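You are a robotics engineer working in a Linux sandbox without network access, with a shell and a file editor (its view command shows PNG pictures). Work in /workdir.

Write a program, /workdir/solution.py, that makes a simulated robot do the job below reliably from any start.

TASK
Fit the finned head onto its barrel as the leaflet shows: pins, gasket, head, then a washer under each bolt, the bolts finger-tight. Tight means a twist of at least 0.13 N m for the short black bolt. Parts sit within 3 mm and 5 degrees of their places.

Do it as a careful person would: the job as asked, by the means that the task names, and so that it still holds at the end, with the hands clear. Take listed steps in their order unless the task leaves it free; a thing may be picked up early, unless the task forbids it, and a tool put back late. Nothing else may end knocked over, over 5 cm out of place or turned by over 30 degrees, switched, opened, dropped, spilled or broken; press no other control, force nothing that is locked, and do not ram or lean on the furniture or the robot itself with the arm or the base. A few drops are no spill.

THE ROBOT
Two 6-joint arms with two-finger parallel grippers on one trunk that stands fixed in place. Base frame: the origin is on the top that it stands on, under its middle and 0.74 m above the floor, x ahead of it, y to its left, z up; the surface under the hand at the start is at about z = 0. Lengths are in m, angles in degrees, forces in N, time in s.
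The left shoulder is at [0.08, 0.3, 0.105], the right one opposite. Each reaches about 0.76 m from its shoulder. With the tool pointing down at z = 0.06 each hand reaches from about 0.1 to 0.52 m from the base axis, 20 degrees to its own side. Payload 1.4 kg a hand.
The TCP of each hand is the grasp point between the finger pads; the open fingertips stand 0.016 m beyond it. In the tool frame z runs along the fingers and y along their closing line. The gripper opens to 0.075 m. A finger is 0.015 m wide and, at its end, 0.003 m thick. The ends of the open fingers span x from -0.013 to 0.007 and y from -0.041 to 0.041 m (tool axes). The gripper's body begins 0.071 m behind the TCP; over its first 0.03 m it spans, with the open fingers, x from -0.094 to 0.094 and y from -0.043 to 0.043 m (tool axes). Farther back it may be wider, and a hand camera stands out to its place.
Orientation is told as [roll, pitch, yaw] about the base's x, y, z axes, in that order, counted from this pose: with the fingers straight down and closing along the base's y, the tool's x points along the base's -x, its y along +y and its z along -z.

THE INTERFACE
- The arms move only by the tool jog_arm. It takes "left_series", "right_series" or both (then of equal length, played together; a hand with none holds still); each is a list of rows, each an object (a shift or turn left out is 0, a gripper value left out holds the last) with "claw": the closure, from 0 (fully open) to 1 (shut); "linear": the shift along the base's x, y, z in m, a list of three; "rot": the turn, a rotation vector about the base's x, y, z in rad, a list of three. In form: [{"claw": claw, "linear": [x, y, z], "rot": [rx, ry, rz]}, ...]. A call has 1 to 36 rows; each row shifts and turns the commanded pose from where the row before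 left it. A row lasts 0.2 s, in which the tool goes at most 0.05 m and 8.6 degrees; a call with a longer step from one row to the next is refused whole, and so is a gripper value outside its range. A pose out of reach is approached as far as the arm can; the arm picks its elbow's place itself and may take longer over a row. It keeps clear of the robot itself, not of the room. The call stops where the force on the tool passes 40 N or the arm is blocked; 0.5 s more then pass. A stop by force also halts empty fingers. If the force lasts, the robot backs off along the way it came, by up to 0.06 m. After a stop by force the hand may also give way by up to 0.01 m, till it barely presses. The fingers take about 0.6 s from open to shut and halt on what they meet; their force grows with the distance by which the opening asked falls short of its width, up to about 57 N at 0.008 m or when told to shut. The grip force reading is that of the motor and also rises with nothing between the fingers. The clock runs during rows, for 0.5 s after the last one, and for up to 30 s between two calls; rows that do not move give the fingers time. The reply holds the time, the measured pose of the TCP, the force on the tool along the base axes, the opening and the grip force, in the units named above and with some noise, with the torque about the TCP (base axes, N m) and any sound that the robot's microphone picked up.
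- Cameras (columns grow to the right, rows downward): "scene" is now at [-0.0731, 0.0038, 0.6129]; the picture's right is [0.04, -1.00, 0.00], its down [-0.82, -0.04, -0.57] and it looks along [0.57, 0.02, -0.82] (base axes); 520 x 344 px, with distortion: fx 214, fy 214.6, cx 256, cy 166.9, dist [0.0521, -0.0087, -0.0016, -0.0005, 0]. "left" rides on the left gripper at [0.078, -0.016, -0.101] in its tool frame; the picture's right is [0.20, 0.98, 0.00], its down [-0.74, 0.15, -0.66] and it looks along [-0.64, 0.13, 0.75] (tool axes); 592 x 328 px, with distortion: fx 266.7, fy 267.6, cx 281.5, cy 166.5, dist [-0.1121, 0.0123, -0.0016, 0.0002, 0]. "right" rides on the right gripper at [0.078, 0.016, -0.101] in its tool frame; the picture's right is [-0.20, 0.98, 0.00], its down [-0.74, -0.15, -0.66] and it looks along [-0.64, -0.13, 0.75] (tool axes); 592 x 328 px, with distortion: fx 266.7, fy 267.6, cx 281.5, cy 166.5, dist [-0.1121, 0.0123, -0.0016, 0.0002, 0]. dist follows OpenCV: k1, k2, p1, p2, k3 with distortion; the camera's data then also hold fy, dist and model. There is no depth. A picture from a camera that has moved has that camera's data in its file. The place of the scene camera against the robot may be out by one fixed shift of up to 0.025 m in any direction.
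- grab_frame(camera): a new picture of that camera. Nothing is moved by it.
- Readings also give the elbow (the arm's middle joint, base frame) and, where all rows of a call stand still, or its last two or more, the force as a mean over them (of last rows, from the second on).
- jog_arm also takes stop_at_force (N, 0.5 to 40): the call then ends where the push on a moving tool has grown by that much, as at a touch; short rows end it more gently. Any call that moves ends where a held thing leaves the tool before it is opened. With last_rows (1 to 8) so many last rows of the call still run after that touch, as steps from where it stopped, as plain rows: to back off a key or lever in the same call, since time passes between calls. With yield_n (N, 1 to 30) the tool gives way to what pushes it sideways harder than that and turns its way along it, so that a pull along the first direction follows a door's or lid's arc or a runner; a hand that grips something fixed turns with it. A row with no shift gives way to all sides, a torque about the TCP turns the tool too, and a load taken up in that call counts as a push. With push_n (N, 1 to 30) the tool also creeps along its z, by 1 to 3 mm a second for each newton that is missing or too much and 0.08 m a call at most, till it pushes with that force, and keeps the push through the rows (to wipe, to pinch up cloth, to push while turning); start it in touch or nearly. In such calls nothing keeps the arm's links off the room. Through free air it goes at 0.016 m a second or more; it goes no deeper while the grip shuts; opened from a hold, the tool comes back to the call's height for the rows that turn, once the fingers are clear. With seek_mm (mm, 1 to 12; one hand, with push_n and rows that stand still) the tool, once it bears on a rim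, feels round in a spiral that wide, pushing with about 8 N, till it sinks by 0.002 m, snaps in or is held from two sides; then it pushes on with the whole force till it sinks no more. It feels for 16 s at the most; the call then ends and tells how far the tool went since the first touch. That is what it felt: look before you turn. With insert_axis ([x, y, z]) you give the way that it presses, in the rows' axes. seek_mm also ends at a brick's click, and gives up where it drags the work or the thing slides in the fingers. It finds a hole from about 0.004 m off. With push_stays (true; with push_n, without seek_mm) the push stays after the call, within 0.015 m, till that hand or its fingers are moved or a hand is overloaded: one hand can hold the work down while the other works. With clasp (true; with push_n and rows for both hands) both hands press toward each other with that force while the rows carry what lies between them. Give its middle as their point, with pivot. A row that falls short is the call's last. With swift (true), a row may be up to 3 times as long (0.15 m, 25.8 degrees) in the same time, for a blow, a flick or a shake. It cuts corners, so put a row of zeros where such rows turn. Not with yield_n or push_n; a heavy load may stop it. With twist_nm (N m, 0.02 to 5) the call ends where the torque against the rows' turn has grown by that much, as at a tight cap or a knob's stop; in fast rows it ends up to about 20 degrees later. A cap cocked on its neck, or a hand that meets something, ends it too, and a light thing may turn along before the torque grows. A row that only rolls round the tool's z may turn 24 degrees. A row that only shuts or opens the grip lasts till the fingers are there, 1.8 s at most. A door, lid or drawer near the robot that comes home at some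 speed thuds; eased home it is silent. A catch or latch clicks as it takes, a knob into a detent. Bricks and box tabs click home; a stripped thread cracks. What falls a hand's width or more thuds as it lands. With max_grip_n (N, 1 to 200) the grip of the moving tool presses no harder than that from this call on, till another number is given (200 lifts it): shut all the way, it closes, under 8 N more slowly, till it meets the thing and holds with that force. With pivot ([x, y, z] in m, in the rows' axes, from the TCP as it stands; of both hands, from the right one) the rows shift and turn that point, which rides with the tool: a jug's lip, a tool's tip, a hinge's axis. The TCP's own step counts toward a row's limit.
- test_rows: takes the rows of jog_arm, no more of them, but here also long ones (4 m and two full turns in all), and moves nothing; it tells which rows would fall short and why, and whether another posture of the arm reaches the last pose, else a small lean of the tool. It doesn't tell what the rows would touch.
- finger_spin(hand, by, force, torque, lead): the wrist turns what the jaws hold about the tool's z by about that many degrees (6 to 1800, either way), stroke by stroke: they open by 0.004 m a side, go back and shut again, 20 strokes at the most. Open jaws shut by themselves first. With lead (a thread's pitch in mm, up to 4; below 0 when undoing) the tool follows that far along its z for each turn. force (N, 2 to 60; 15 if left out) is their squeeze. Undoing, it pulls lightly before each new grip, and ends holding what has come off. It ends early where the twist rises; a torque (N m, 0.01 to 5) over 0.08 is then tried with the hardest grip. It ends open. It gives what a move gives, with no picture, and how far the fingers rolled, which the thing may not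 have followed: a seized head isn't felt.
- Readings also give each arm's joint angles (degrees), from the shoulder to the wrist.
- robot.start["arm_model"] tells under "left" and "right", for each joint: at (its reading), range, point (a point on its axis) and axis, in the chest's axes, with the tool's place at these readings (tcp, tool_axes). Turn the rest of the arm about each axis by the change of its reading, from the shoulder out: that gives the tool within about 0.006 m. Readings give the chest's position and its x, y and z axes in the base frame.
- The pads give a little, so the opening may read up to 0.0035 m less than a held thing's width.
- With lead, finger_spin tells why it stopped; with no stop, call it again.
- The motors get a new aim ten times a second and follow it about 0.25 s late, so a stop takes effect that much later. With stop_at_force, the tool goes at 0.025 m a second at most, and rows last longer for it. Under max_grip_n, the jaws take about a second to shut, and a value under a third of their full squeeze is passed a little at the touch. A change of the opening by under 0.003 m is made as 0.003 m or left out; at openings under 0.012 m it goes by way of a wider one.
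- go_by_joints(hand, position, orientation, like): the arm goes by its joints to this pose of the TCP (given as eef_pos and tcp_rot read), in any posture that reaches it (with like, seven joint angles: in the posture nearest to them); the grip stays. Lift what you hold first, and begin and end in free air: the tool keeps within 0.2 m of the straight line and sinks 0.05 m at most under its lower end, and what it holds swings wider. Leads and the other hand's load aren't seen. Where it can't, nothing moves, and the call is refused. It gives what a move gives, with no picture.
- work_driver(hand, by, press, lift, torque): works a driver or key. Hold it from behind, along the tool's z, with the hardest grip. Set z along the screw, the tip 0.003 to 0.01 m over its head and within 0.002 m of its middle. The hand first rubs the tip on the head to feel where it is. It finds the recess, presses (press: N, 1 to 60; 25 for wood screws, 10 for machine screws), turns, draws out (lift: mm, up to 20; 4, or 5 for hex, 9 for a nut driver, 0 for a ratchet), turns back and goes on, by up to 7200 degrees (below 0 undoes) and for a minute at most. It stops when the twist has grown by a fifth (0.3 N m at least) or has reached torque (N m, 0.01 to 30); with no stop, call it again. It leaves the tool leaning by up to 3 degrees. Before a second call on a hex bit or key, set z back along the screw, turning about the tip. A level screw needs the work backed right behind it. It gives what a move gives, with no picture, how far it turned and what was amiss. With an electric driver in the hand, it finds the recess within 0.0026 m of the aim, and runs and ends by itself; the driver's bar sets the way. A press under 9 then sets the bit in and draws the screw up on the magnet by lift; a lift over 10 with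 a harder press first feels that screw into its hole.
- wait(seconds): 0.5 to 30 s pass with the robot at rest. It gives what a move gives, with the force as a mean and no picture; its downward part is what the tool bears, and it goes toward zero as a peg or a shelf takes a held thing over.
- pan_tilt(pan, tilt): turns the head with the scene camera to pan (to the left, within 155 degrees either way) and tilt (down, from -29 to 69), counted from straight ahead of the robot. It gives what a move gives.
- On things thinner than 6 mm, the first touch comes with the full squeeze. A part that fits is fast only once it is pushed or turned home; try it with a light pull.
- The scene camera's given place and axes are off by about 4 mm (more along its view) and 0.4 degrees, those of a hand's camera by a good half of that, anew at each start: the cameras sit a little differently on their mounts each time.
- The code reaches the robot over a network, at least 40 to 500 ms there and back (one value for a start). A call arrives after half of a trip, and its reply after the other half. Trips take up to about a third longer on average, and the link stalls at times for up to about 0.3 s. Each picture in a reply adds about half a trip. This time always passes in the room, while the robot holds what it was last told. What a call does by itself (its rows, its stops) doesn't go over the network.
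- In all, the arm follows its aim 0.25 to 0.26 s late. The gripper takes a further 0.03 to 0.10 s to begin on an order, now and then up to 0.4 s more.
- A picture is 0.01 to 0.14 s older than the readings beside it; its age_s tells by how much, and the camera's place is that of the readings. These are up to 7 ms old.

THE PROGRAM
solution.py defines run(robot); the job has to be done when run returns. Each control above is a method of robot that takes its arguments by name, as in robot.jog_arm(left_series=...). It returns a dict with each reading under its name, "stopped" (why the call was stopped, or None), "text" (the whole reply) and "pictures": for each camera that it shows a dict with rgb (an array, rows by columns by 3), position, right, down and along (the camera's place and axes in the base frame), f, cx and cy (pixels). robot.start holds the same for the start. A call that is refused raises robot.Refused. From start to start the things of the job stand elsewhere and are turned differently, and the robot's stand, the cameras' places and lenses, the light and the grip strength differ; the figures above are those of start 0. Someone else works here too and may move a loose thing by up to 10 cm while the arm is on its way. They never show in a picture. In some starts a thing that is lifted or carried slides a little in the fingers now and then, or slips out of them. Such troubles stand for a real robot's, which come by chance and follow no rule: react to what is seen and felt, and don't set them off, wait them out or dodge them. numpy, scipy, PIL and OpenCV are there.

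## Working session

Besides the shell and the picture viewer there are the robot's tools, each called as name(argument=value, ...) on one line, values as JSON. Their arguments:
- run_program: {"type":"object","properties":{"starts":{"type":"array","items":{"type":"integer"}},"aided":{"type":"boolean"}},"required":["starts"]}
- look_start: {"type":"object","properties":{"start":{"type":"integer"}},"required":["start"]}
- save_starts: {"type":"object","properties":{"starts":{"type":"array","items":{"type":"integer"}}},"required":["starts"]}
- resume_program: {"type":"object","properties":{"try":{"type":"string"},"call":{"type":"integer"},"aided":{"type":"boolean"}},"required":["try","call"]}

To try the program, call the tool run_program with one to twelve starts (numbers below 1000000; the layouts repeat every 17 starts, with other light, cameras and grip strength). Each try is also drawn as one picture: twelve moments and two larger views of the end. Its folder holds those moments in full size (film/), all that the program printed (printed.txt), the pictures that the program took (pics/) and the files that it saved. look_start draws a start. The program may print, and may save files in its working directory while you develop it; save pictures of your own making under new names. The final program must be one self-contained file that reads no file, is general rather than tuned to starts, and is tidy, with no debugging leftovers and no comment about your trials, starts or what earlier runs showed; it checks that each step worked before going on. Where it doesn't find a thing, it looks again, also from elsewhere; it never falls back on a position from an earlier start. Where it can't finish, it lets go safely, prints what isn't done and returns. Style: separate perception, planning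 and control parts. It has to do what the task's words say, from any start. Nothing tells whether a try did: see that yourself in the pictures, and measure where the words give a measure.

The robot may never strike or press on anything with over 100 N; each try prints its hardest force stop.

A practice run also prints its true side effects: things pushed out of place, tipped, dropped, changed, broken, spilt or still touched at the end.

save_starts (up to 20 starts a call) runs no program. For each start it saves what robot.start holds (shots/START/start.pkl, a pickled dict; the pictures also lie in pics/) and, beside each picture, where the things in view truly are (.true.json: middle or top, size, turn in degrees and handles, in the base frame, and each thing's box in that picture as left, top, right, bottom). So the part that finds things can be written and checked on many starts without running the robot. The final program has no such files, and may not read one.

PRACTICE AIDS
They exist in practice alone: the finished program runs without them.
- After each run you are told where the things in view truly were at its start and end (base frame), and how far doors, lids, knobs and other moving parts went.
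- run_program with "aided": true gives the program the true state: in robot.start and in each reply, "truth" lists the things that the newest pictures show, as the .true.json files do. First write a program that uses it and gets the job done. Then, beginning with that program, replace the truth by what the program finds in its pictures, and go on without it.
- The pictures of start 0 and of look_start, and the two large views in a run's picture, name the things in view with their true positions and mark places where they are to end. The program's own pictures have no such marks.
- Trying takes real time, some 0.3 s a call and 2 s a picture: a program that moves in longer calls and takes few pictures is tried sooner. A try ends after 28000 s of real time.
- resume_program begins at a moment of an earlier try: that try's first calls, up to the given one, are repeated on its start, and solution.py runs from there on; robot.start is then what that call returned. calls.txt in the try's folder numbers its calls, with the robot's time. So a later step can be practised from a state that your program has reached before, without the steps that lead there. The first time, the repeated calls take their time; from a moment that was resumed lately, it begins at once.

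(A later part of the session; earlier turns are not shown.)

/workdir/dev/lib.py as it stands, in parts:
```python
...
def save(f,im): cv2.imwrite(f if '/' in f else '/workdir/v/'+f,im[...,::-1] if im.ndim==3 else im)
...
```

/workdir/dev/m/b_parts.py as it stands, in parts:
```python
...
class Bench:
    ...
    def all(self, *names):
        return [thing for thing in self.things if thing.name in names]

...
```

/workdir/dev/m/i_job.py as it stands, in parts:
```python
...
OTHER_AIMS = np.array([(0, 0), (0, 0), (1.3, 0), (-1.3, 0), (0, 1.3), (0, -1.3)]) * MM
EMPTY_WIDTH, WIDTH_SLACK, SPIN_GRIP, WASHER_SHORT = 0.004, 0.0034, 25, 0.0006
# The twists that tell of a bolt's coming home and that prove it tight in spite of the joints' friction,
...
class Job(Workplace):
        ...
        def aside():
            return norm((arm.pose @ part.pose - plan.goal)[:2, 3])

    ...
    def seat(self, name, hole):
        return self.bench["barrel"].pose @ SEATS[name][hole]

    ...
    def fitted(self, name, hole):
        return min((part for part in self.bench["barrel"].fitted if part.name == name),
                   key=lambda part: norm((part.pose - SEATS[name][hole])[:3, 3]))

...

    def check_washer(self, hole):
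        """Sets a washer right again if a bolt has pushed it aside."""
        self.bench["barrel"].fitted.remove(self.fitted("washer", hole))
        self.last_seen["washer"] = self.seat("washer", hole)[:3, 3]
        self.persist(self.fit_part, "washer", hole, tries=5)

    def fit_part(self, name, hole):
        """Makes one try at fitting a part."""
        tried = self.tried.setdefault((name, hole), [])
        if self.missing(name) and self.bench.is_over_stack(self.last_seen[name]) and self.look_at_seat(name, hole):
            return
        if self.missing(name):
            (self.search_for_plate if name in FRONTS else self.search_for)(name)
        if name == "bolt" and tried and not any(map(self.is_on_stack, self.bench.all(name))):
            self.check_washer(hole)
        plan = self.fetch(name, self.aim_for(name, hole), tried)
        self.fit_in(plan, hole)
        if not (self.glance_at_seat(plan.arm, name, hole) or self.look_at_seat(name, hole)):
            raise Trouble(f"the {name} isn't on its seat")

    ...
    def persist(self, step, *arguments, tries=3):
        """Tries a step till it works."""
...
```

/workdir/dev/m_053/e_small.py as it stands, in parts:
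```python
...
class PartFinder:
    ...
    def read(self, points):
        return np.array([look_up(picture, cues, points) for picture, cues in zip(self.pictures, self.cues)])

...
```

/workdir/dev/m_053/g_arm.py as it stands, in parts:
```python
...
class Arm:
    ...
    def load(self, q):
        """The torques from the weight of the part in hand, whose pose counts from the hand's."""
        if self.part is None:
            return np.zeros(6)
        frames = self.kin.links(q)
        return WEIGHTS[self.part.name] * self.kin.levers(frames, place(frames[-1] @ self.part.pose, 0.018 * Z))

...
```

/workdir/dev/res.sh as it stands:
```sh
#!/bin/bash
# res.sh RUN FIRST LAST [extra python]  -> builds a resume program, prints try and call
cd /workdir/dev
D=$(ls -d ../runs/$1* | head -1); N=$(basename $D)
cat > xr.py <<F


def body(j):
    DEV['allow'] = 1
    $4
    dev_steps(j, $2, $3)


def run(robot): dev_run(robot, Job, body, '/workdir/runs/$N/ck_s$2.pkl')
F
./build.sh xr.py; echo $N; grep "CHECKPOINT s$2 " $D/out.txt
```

```bash
cd /workdir/dev; cat m/b_parts.py; cat m/e_held.py
```

```text
# ---------------------------------------------------------------- perception: the parts

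# The barrel's and the gasket's frames lie in their top faces, all others at the thing's bottom
# (a bolt's at its tip). The fronts point along -y.
BOARD_Z, DECK_Z, GASKET_Z = 0.008, 0.090, 0.024
GASKET_THICKNESS, BOSS_HEIGHT, WASHER_THICKNESS = 0.002, 0.032, 0.004
PIN_LENGTH, PIN_DEPTH, SHANK_LENGTH, FLANGE_TOP, BOLT_LENGTH = 0.024, 0.012, 0.045, 0.0463, 0.058
BOLT_HOLES = np.array([(0.038, 0.034), (-0.038, 0.034), (-0.038, -0.034), (0.038, -0.034)])
PIN_HOLES = np.array([(0.043, -0.008), (-0.043, -0.008)])
LEAFLET_FOOT, LEAFLET_TOP = np.array([0.2105, -0.0925, 0.013]), np.array([0.2105, 0.054, 0.265])

# Boxes are (x, y, low, high, half x, half y), cylinders (x, y, low, high, radius).
BODIES = {
    "barrel": [(0, 0, -0.09, 0, 0.058, 0.054), (0, 0, -0.09, -0.076, 0.085, 0.072)],
    "gasket": [(0, 0, -0.002, 0, 0.056, 0.052), (0, -0.063, -0.002, 0, 0.014, 0.011)],
    "head": [(0, 0, 0, BOSS_HEIGHT, 0.056, 0.052), (0, 0, 0, 0.0522, 0.014), (0, 0, 0, 0.0555, 0.0093)],
    "gasket board": [(0, 0, 0, 0.008, 0.105, 0.105), (0.07, -0.0025, 0.008, 0.0182, 0.014, 0.045),
                     (-0.0045, 0.01, 0.008, 0.022, 0.005, 0.06), (-0.0665, 0.01, 0.008, 0.022, 0.005, 0.06)],
    "bolt board": [(0, 0, 0, 0.008, 0.135, 0.105), (0, 0.075, 0.008, 0.038, 0.1, 0.014),
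                   (0.0555, -0.021, 0.008, 0.016, 0.004, 0.06), (0.1055, -0.021, 0.008, 0.016, 0.004, 0.06)],
    "pin": [(0, 0, 0, PIN_LENGTH, 0.005)],
    "washer": [(0, 0, 0, WASHER_THICKNESS, 0.0115)],
    "bolt": [(0, 0, 0.0012, SHANK_LENGTH, 0.00473), (0, 0, SHANK_LENGTH, FLANGE_TOP, 0.01035),
             (0, 0, FLANGE_TOP, BOLT_LENGTH, 0.0088)]}


def plate_outline(bolt_hole, pin_hole, bore, shade):
    return np.vstack([arc(x, y, 0, bolt_hole, 16, shade) for x, y in BOLT_HOLES]
                     + [arc(x, y, 0, pin_hole, 16, shade) for x, y in PIN_HOLES]
                     + [arc(0, 0, 0, bore, 40), rounded_box(0.056, 0.052, 0.012, 0)])


def head_top():
    fins = [segment((k * 0.0102 + s * 0.0015, -s * half, 0.03), (k * 0.0102 + s * 0.0015, s * half, 0.03), count, 1)
            for k in range(-5, 6) for s in (1, -1) for half, count in [(0.05, 10) if abs(k) < 3 else (0.018, 4)]]
    bosses = [arc(x, y, BOSS_HEIGHT, radius, count, shade) for x, y in BOLT_HOLES
              for radius, count, shade in ((0.0135, 26, 0), (0.0056, 16, -1))]
    return np.vstack(fins + bosses + [arc(0, 0, 0.0522, 0.014, 24), arc(0, 0, 0.0555, 0.0093, 20)])


DECK_OUTLINE = plate_outline(0.0052, 0.00506, 0.026, -1)
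GASKET_OUTLINE = plate_outline(0.0056, 0.00525, 0.02675, 0)
HEAD_OUTLINE = head_top()


def head_outline(eye):
    return unhidden(HEAD_OUTLINE, eye, BODIES["head"][1:] + [(x, y, 0, BOSS_HEIGHT, 0.0135) for x, y in BOLT_HOLES])


def board_outline(name, eye):
    board, rack = BODIES[name][:2]
    return np.vstack([box_edges(*board, eye, 120), box_edges(*rack, eye, 70, -1)])


def leaflet_outline(eye):
    corners = np.array([LEAFLET_FOOT, LEAFLET_TOP, LEAFLET_TOP * (-1, 1, 1), LEAFLET_FOOT * (-1, 1, 1)])
    return np.vstack([segment(a, b, 30, 1) for a, b in zip(corners, np.roll(corners, -1, 0))])


def pin_outline(eye):
    rings = [arc(0, 0, z, radius, 14) for z, radius in ((0, 0.0038), (0.0011, 0.005), (0.0229, 0.005), (0.024, 0.0038))]
    outline = unhidden(np.vstack(rings + [flanks(0, 0, 0.0011, 0.0229, 0.005, eye, 12)]), eye, [(0, 0, 0.0011, 0.0229, 0.005)])
    streak = flanks(*unit(eye[:2]) * 0.0048, 0.0011, 0.0229, 0.0014, eye, 12, 1)
    return np.vstack([outline, streak]) if abs(unit(eye)[2]) < 0.45 else outline


def washer_outline(eye):
    top, bottom = (WASHER_THICKNESS, 0.0005) if eye[2] > 0 else (0, WASHER_THICKNESS - 0.0005)
    rings = [arc(0, 0, top, 0.0115, 30), arc(0, 0, top, 0.0052, 20), arc(0, 0, bottom, 0.0114, 30)]
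    return unhidden(np.vstack(rings), eye, [(0, 0, *sorted((top, bottom)), 0.0114)])


def bolt_outline(eye):
    shank, flange, hexagon = BODIES["bolt"]
    edges = [flanks(*shank, eye, 20, -1), flanks(*flange, eye, 1, -1), arc(0, 0, shank[2], shank[4], 14),
             arc(0, 0, flange[2], flange[4], 24), arc(0, 0, flange[3], flange[4], 24), arc(0, 0, BOLT_LENGTH, hexagon[4], 14)]
    return unhidden(np.vstack(edges), eye, BODIES["bolt"])


SHAPES = {"barrel": lambda eye: DECK_OUTLINE, "gasket": lambda eye: GASKET_OUTLINE, "head": head_outline,
          "gasket board": lambda eye: board_outline("gasket board", eye),
          "bolt board": lambda eye: board_outline("bolt board", eye), "leaflet": leaflet_outline,
          "pin": pin_outline, "washer": washer_outline, "bolt": bolt_outline}

# One finger, in the tool's frame with its pad at y = 0: its outline and its two convex pieces.
FINGER_EDGE = np.array([(-50.5, 2.16, -36.0), (-6.29, -0.46, 13.13), (5.32, 0.14, 15.27), (6.22, 2.62, 15.24),
                        (6.4, 7.43, -12.55), (6.51, 22.36, -48.46), (3.28, 26.32, -52.48)]) * MM
FINGER_HULLS = [np.array([(6.5, 0, 15.5), (6.5, 2.7, 15.5), (-6.5, 0, 13.5), (-6.5, 2.7, 13.5), (7, 7.5, -12),
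                          (7, 0, -12), (-29, 0, -12), (-25, 7, -12)]) * MM,
                np.array([(7, 7.5, -12), (7, 0, -12), (-29, 0, -12), (-25, 7, -12), (7, 25, -54), (7, 26, -66),
                          (7, 0, -71), (-64, 0, -52), (-55, 24, -52), (-64, 0, -71), (-55, 24, -71)]) * MM]


def both_fingers(points, width):
    return [(points + Y * width / 2) * (1, side, 1) for side in (1, -1)]


def finger_outline(width):
    return np.vstack([segment(a, b, count, shade) for corners, shade in zip(both_fingers(FINGER_EDGE, width), (1, -1))
                      for a, b, count in zip(corners, corners[1:], (16, 4, 2, 10, 16, 3))])


def hand_hulls(width):
    """The convex pieces of a hand that its own camera sees, in the tool's frame."""
    rail = np.array(list(itertools.product((-0.05, 0.008), np.linspace(-0.055, 0.055, 5), (-0.061, -0.075))))
    return [piece for hull in FINGER_HULLS for piece in both_fingers(hull, width)] + [rail]


class Block:
    """A solid: a box, or a cylinder about its z axis. An arm has to keep a margin from it."""
    margin = 0.0

    def __init__(self, pose, half, is_round=False):
        self.pose, self.inverse, self.half, self.is_round = pose, inv(pose), np.array(half, float), is_round

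    @classmethod
    def on(cls, base, x, y, low, high, half_x, half_y=None):
        return cls(base @ shift(x, y, (low + high) / 2), (half_x, half_y or half_x, (high - low) / 2), half_y is None)

    @classmethod
    def rod(cls, a, b, radius):
        pose = twist(np.r_[(a + b) / 2, aligning(Z + 1e-9 * X, b - a)])
        return cls(pose, (radius, radius, norm(b - a) / 2 + 0.8 * radius), True)

    def corners(self):
        return place(self.pose, box_corners(*[(-h, h) for h in self.half]))

    def outer_points(self):
        """Points whose hull is the solid."""
        if not self.is_round:
            return self.corners()
        return place(self.pose, np.vstack([ring(z, self.half[0] + 0.002, 12) for z in (-self.half[2], self.half[2])]))

    @property
    def top(self):
        return self.corners()[:, 2].max()

    def distance(self, points):
        local = np.abs(place(self.inverse, points))
        if self.is_round:
            local[..., 0], local[..., 1] = np.hypot(local[..., 0], local[..., 1]), 0
        beyond = local - self.half
        return norm(np.maximum(beyond, 0), axis=-1) + np.minimum(beyond.max(-1), 0)

    def hides(self, eye, points):
        half = np.maximum(self.half - 0.0008, 0.0004)
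        start = place(self.inverse, points)
        ray = place(self.inverse, eye) - start + 1e-12
        a, b = (-half - start) / ray, (half - start) / ray
        return np.maximum(np.minimum(a, b).max(-1), 0) < np.minimum(np.maximum(a, b).min(-1), 1)


TABLE = Block.on(np.eye(4), 0.3, 0, -0.2, 0, 1.5, 1.5)
MAST = Block.rod(np.zeros(3), np.array([-0.05, 0, 0.65]), 0.05)     # it bears the scene camera
MAST_FOOT = Block.on(np.eye(4), 0, 0, 0, 0.13, 0.047)


def in_sight(eye, points, blocks):
    return ~np.any([np.zeros(np.shape(points)[:-1], bool)] + [block.hides(eye, points) for block in blocks], 0)


def view_of(lens, camera, points, blocks):
    """Which points a camera like that of a picture would show from a pose."""
    return lens.shows(lens.project(place(inv(camera), points))) & in_sight(camera[:3, 3], points, blocks)


class Thing:
    """Something on the table, with the parts that are fitted to it, whose poses count from its own."""

    def __init__(self, name, pose):
        self.name, self.pose, self.fitted = name, pose, []
        self.first_pose, self.leeway = pose, np.array([0.03, 0.03, 0.0003, 0.2])
        self.front_evidence, self.trust = 0.0, 1.0

    @property
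    def middle(self):
        return place(self.pose, Z * BODIES[self.name][-1][3] / 2)

    def blocks(self, base=np.eye(4)):
        pose = base @ self.pose
        if self.name == "leaflet":
            rise = LEAFLET_TOP - LEAFLET_FOOT
            page = shift(0, *(LEAFLET_FOOT + rise / 2)[1:]) @ twist(np.r_[0, 0, 0, aligning(Z, rise)])
            return [Block(pose @ page @ shift(0, 0.04, -0.006), (LEAFLET_TOP[0] + 0.003, 0.043, norm(rise) / 2 + 0.009))]
        return ([Block.on(pose, *body) for body in BODIES[self.name]]
                + [block for part in self.fitted for block in part.blocks(pose)])

    def outline(self, eye):
        """The edges of the thing, or of the uppermost plate on it, that the small parts on it leave to be seen."""
        plates = [Thing(self.name, np.eye(4))] + [part for part in self.fitted if part.name in ("gasket", "head")]
        top = plates[-1]
        outline = carried(top.pose, SHAPES[top.name](place(inv(top.pose), eye)))
        return unhidden(outline, eye, [(*part.pose[:2, 3], low + part.pose[2, 3] - 0.001, high + part.pose[2, 3], radius)
                                       for part in self.fitted if part not in plates
                                       for _, _, low, high, radius in BODIES[part.name]])


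class Bench:
    """All that is known to be on the table."""

    def __init__(self):
        self.things, self.disproved = [], []

    def __getitem__(self, name):
        return self.all(name)[0]

    def all(self, *names):
        return [thing for thing in self.things if thing.name in names]

    def known(self, name):
        """The parts of a kind whose places are known, be they loose or fitted."""
        barrel = self["barrel"]
        return self.all(name) + [Thing(name, barrel.pose @ part.pose) for part in barrel.fitted if part.name == name]

    @contextlib.contextmanager
    def supposing(self, thing):
        """For a while, counts on a thing that may be there."""
        self.things.append(thing)
        try:
            yield
        finally:
            self.things.remove(thing)

    def is_over_stack(self, point):
        return np.all(np.abs(place(inv(self["barrel"].pose), point)[:2]) < (0.065, 0.06))

    def blocks(self, but=()):
        return [block for thing in self.things if thing not in but for block in thing.blocks()]

    def shape(self, thing):
        """A thing's shape without the edges that other things hide."""
        pose, others = thing.pose, self.blocks([thing])
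        others = [block for block in others if block.distance(pose[:3, 3]) < 0.25]

        def outline(eye):
            edges = thing.outline(eye)
            shown = in_sight(place(pose, eye), place(pose, edges[:, :3]), others)
            return edges[shown] if shown.sum() > 8 else edges
        return outline

    def register(self, picture, things, leeway):
        """The correction of a picture's pose by which it shows things where they are known to be, or None."""
        eye = picture.pose[:3, 3]
        edges = np.vstack([carried(t.pose, self.shape(t)(place(inv(t.pose), eye))) for t in things])
        edges = edges[picture.shows(picture.pixels(edges[:, :3])) & (norm(edges[:, :3] - eye, axis=1) < eye[2] + 0.3)]
        if len(edges) < 30:
            return None
        middle = shift(*edges[:, :3].mean(0))
        edges = carried(inv(middle), edges)
        fit = track([picture], middle, lambda eye: edges, leeway, (5, 4, 3, 2, 2))
        if fit.score < 0.75:
            slid = search(picture, [middle], lambda eye: edges, 16)[0]
            slid = middle @ shift(*place(inv(middle), slid[:3, 3]))
            fit = max(fit, track([picture], slid, lambda eye: edges, 2 * leeway, (5, 4, 3, 2, 2), middle),
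                      key=lambda f: f.score)
        (fit.score < 0.66 or norm((middle - fit.pose)[:3, 3]) > 0.003) and say('   register', len(things), len(edges), 'score %.2f' % fit.score, untwist(inv(middle) @ fit.pose) / U6)  # DEV
        is_far = norm((middle - fit.pose)[:3, 3]) > 0.009
        return middle @ inv(fit.pose) if fit.score > (0.68 if is_far else 0.55) else None


# ---------------------------------------------------------------- perception: parts in the hand and on the stack

PINCH = np.array([-0.001, 0, 0.009])
# How far off its seat a part may be: sideways and up in millimetres, tilted in degrees.
SEAT_SLACK = {"pin": (1.8, 2, 5), "gasket": (3, 2.8, 2.5), "head": (3, 2.4, 2), "washer": (2.7, 1.8, 5), "bolt": (2.5, 3, 5)}


def marks_of(name):
    """Points that a camera should see to tell where a part is."""
    return SHAPES[name](Z)[::8, :3] if name in FRONTS else CORES[name]


def fit_in_hand(pictures, hand, held, shape):
    """Fits a part that was gripped in a certain way; the fit's pose counts from the hand's."""
    def outline(eye):
        return carried(held, shape(place(inv(held), eye)))
    fit = track(pictures, hand, outline, spread((1.2, 0.8, 1.2), (1, 2, 1)), (4, 3, 3, 2, 2), pivot=PINCH)
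    fit.pose = inv(hand) @ fit.pose @ held
    return fit


def fit_slipped(pictures, hand, held, shape):
    """Fits a part that may have slid down between the fingers, or swung about them."""
    down = unit(-hand[2, :3] * (1, 0, 1))
    slips = [shift(*PINCH + down * slide) @ turn(1, swing) @ shift(*-PINCH)
             for slide in (-0.003, 0, 0.003, 0.006) for swing in (0, -6, 6, -13, 13, -22, 22)]
    return max((fit_in_hand(pictures, hand, slip @ held, shape) for slip in slips), key=lambda fit: fit.support)


def fit_on_stack(pictures, name, goal):
    """Fits a part at its seat or, if that is plainly better, beside or over it; what is sunk in the stack is left out."""
    sunk = {"pin": 0.014, "bolt": 0.04}.get(name, -1)

    def outline(eye):
        edges = SHAPES[name](eye)
        return edges[edges[:, 2] > sunk]
    if name == "washer":
        offsets, leeway = [(0, 0, 0), *ring(0, 0.003, 6), *ring(0, 0.006, 10)], spread((2, 2, 0.15), (0.5, 0.5, 0.01))
    else:
        offsets = Z * np.arange(0, 0.042 if name == "bolt" else 0.014, 0.003)[:, None]
        leeway = spread(1.5, (1, 1, 1 if name in FRONTS else 0.01))
    fits = [track(pictures, shift(*offset) @ goal, outline, leeway, (4, 3, 2, 2)) for offset in offsets]
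    return max(fits, key=lambda fit: fit.support + 0.08 * is_seated(name, fit.pose, goal))


def find_on_stack(pictures, name, goal):
    """The pose of a part near its seat, or None. A bright pin hardly shows on the deck, but the dark hole is gone."""
    fit = fit_on_stack(pictures, name, goal)
    say('   inspect', name, 'score %.2f shown %.2f' % (fit.score, fit.shown), gap(goal, fit.pose) / U6, dev_miss(Thing(name, fit.pose)))  # DEV
    if name == "pin":
        darkness = np.mean([hole_darkness(picture, place(goal, PIN_DEPTH * Z)) for picture in pictures])
        say('   darkness %.2f' % darkness)  # DEV
        return None if darkness > 0.5 else fit.pose if fit.score > 0.6 else goal
    if name == "washer":
        say('   brass', [round(brass_share(picture, fit.pose), 2) for picture in pictures])  # DEV
        return fit.pose if fit.score > 0.55 and max(brass_share(picture, fit.pose) for picture in pictures) > 0.5 else None
    name == "gasket" and say('   copper %.2f' % paint_share(pictures, name, fit.pose))  # DEV
    if name == "gasket" and paint_share(pictures, name, fit.pose) < 0.7:     # the bare deck has the same outline
        return None
    return fit.pose if fit.score > (0.4 if name == "bolt" else 0.5) else None


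def is_seated(name, pose, goal):
    if pose is None:
        return False
    miss, (sideways, up, tilt) = gap(goal, pose) / spread(1, 1), SEAT_SLACK[name]
    return norm(miss[:2]) < sideways and abs(miss[2]) < up and norm(miss[3:5]) < tilt


def stands_proud(pictures, goal):
    """Whether a bolt is seen higher than it should be."""
    pose = find_on_stack(pictures, "bolt", goal)
    return pose is not None and (pose - goal)[2, 3] > 0.003


def brass_share(picture, pose):
    """How much of a washer's top, or else of its near side, has the colour of brass."""
    side = ring(WASHER_THICKNESS / 2, 0.011, 16)
    side = side[side @ (place(inv(pose), picture.pose[:3, 3]) * (1, 1, 0)) > 0]
    brass = np.where(picture.hidden, np.nan, cue(picture, "washer"))
    return max(agreed(look_up(picture, brass, place(pose, face))) for face in (ring(WASHER_THICKNESS, 0.0083, 16), side))


def hole_darkness(picture, mouth):
    """By what share a small hole in the deck is darker than the deck round it."""
    inside, beside = (picture.sample(picture.pixels(mouth + ring(0, radius, 12)))[0].mean(1) for radius in (0.002, 0.009))
    return 1 - np.median(inside) / np.median(beside)
```

```bash
cd /workdir; ls v | head -50; ls runs | tail -12; ls runs/058* | head -30; cat dev/res2.sh; cat dev/x21.py
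```

```text
a.png
a105.png
a112.png
b.png
c.png
left.png
right.png
058_start172
058_start173
058_start174
058_start175
058_start176
058_start177
058_start178
058_start179
058_start180
058_start181
058_start182
058_start183
runs/058_start172:
calls.txt
ck_s0.pkl
ck_s1.pkl
ck_s2.pkl
ck_s3.pkl
film
film.png
log.pkl
out.txt
pics
printed.txt
solution.py

runs/058_start173:
calls.txt
ck_s0.pkl
ck_s1.pkl
ck_s2.pkl
ck_s3.pkl
film
film.png
log.pkl
out.txt
pics
printed.txt
solution.py

runs/058_start174:
calls.txt
#!/bin/bash
# res2.sh RUN STEP NAME "x,y,z" LAST : resume after a drop in step STEP
./res.sh $1 $2 $5 "DEV['allow'] = 6
    for a in j.arms: a.reading = None; a.read(j.robot.start); a.play[:] = 0; a.fix = np.eye(4); a.aim = a.holding(a.reading); a.aim_known = False; a.is_shut = a.width < .004
    g = j.bench['$3']; j.bench.things.remove(g); j.calibration.forget(g); j.last_seen['$3'] = np.array([$4]); j.recover()"


def body(j):
    DEV['max_calls'] = 700
    seed = int(j.robot.start['left_eef_pos'][2] * 1e4 + j.robot.start['right_eef_pos'][2] * 1e8)
    DEV['rng'] = np.random.default_rng(seed)
    DEV['allow'] = 12; DEV['p'] = 0.9; DEV['from'] = 0.15
    try:
        j.look_at_hands(); j.persist(j.survey)
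        checkpoint(j, 's0')
        DEV['drops'] = ['gasket', 'gasket', 'head']
        dev_steps(j, 0, 4)
    except (Trouble, Failure) as e: say('GAVE UP', e)
    j.persist(j.clear_hands)


def run(robot): dev_run(robot, Job, body)
```

View /workdir/start0/pics/000_scene.png

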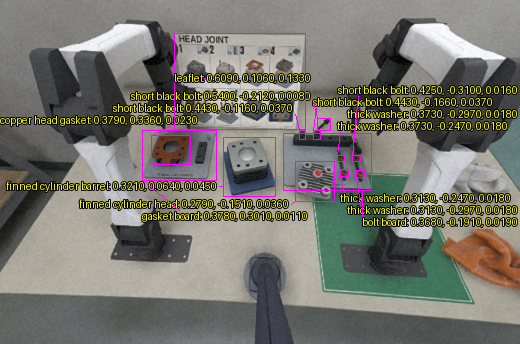

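```bash
cd /workdir; ls runs | head -20; ls runs/003*/pics | head -40; ls runs/004*/pics | head -40; ls *.png *.txt *.md 2>/dev/null; ls
```

```text
002_start1
003_start0
004_start0
005_start0
005_start11
005_start7
006_start7
007_start10
008_start10
009_start2
009_start6
010_start6
011_start6
012_start12
012_start6
013_start6
014_start6
015_start6
016_start6
017_start6
000_left.json
000_left.png
000_right.json
000_right.png
000_scene.json
000_scene.png
002_left.json
002_left.png
004_left.json
004_left.png
006_left.json
006_left.png
009_left.json
009_left.png
011_left.json
011_left.png
013_left.json
013_left.png
015_left.json
015_left.png
018_left.json
018_left.png
020_left.json
020_left.png
022_left.json
022_left.png
024_left.json
024_left.png
027_left.json
027_left.png
029_left.json
029_left.png
032_left.json
032_left.png
034_left.json
034_left.png
036_left.json
036_left.png
039_left.json
039_left.png
000_left.json
000_left.png
000_right.json
000_right.png
000_scene.json
000_scene.png
dev
pics
runs
shots
solution.py
start0
v
```

```bash
cd /workdir; ls runs | head -3; ls runs/001* runs/002*/pics | head -80; ls pics | head
```

```text
002_start1
003_start0
004_start0
runs/002_start1/pics:
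000_left.json
000_left.png
000_right.json
000_right.png
000_scene.json
000_scene.pngls: cannot access 'runs/001*': No such file or directory
```

```bash
cd /workdir; rm -f v/a.png; python3 - <<'E'
import json,glob,numpy as np
from PIL import Image
# find hand pictures which look at the leaflet from close by
best=[]
for run in ['runs/003_start0','runs/004_start0','runs/005_start0']:
  for f in sorted(glob.glob(run+'/pics/*_left.json')+glob.glob(run+'/pics/*_right.json')):
    d=json.load(open(f))
    try: p=np.array(d['position']); a=np.array(d['along'])
    except Exception as e: print(d.keys()); break
    v=np.array([.609,.106,.14])-p
    best.append((np.linalg.norm(v)+0.5*np.arccos(v@a/np.linalg.norm(v)),f))
best.sort(); print(best[:6])
ims=[Image.open(f[:-5]+'.png').resize((1184,656),Image.LANCZOS) for _,f in best[:2]]
o=Image.new('RGB',(1184,1312)); [o.paste(i,(0,656*k)) for k,i in enumerate(ims)]; o.save('v/a.png')
E
```

```text
[(np.float64(0.4894959697767711), 'runs/003_start0/pics/020_left.json'), (np.float64(0.5014652087333488), 'runs/003_start0/pics/018_left.json'), (np.float64(0.5120713758605244), 'runs/003_start0/pics/013_left.json'), (np.float64(0.5122109962758512), 'runs/003_start0/pics/015_left.json'), (np.float64(0.5538002834178051), 'runs/003_start0/pics/011_left.json'), (np.float64(0.5600346312929766), 'runs/003_start0/pics/009_left.json')]
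```

View /workdir/v/a.png

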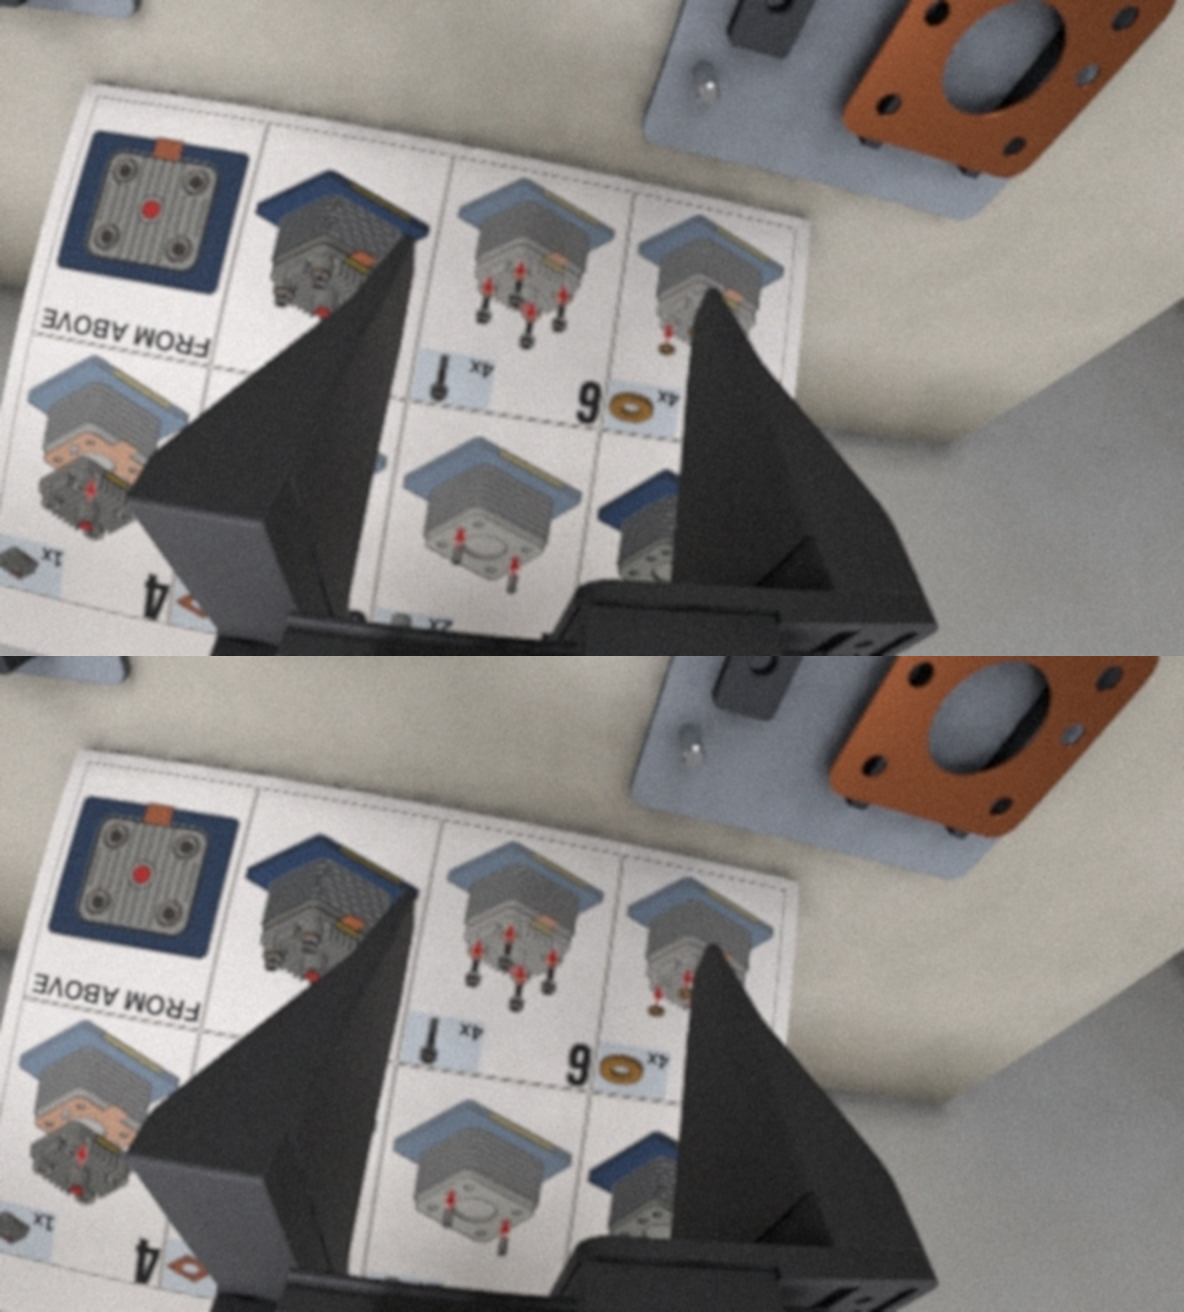

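```bash
cd /workdir/dev; python3 - <<'E'
import re
p='m/i_job.py'; s=open(p).read()
old=s[s.index("    def check_washer(self, hole):"):s.index("    def fit_part(self, name, hole):")]
new='''    def check_again(self, name, hole):
        """Sets a fitted part right again if the one that goes on it has pushed it aside."""
        self.bench["barrel"].fitted.remove(self.fitted(name, hole))
        self.last_seen[name] = self.seat(name, hole)[:3, 3]
        self.persist(self.fit_part, name, hole, tries=5)

'''
s=s.replace(old,new)
s=s.replace('''        if name == "bolt" and tried and not any(map(self.is_on_stack, self.bench.all(name))):
            self.check_washer(hole)
''','''        if name in UNDER and tried and not any(map(self.is_on_stack, self.bench.all(name))):
            self.check_again(UNDER[name], hole)
''')
s=s.replace('''EMPTY_WIDTH, WIDTH_SLACK''','''UNDER = {"head": "gasket", "bolt": "washer"}
EMPTY_WIDTH, WIDTH_SLACK''',1)
open(p,'w').write(s)
E
grep -n "check_washer\|UNDER" m/*.py x*.py | head; cat res.sh; grep -n "DROP\|drop\|trying\|PLAN\|STEP" ../runs/058_start177/out.txt | tail -30; sed -n 240,256p ../runs/058_start177/calls.txt | cut -c1-200
```

```text
m/i_job.py:9:UNDER = {"head": "gasket", "bolt": "washer"}
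m/i_job.py:429:        if name in UNDER and tried and not any(map(self.is_on_stack, self.bench.all(name))):
m/i_job.py:430:            self.check_again(UNDER[name], hole)
#!/bin/bash
# res.sh RUN FIRST LAST [extra python]  -> builds a resume program, prints try and call
cd /workdir/dev
D=$(ls -d ../runs/$1* | head -1); N=$(basename $D)
cat > xr.py <<F


def body(j):
    DEV['allow'] = 1
    $4
    dev_steps(j, $2, $3)


def run(robot): dev_run(robot, Job, body, '/workdir/runs/$N/ck_s$2.pkl')
F
./build.sh xr.py; echo $N; grep "CHECKPOINT s$2 " $D/out.txt
14:[55 147s c20] PLAN pin left cost 0.1  at [330.86 411.32  11.75] tilt 25 -> 25
29:[87 204s c24] PLAN pin left cost 0.7  at [185.63 232.21  20.05] tilt 5 -> 5
47:[120 278s c30] PLAN gasket left cost 0.6  at [281.63 335.63  24.3 ] tilt 0 -> 0
53:[133 305s c32] INJECT drop gasket share 0.19
55:trying again, because the arm INJECTED: the held thing left the tool
58:[148 345s c36] PLAN gasket left cost 3.0  at [291.58 307.51  24.21] tilt 4 -> 4
65:[163 375s c38] INJECT drop gasket share 0.46
67:trying again, because the arm INJECTED: the held thing left the tool
72:[178 418s c43] PLAN gasket left cost 3.7  at [285.11 211.99  19.68] tilt -8 -> -6
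79:trying again, because the arm stopped in row 5 (left hand): the held thing left the tool
83:[206 478s c47] PLAN gasket left cost 4.6  at [283.33 208.89  19.32] tilt 2 -> 4
100:[232 544s c52] PLAN head right cost 0.5  at [ 182.6  -127.03   35.77] tilt 15 -> 15
106:[248 582s c54] INJECT drop head share 0.74
108:trying again, because the arm INJECTED: the held thing left the tool
117:trying again, because no grip reaches the head
123:trying again, because no grip reaches the head
133:[319 807s c127] PLAN head right cost 3.8 detour at [263.01 -34.86  77.62] tilt 55 -> 5
140:[338 852s c127] PLAN head left cost 0.2  at [ 182.24 -129.97   35.81] tilt 25 -> 25
240 566.1 s jog_arm
241 567.7 s jog_arm
242 569.4 s jog_arm
243 570.9 s jog_arm
244 572.7 s jog_arm
245 575.9 s jog_arm
246 582.4 s jog_arm
247 582.7 s grab_frame
248 588.3 s jog_arm
249 590.2 s jog_arm
250 591.3 s go_by_joints
251 592.5 s jog_arm
252 593.7 s jog_arm
253 595.5 s jog_arm
254 600.9 s jog_arm
255 602.7 s go_by_joints
256 606.1 s jog_arm
```

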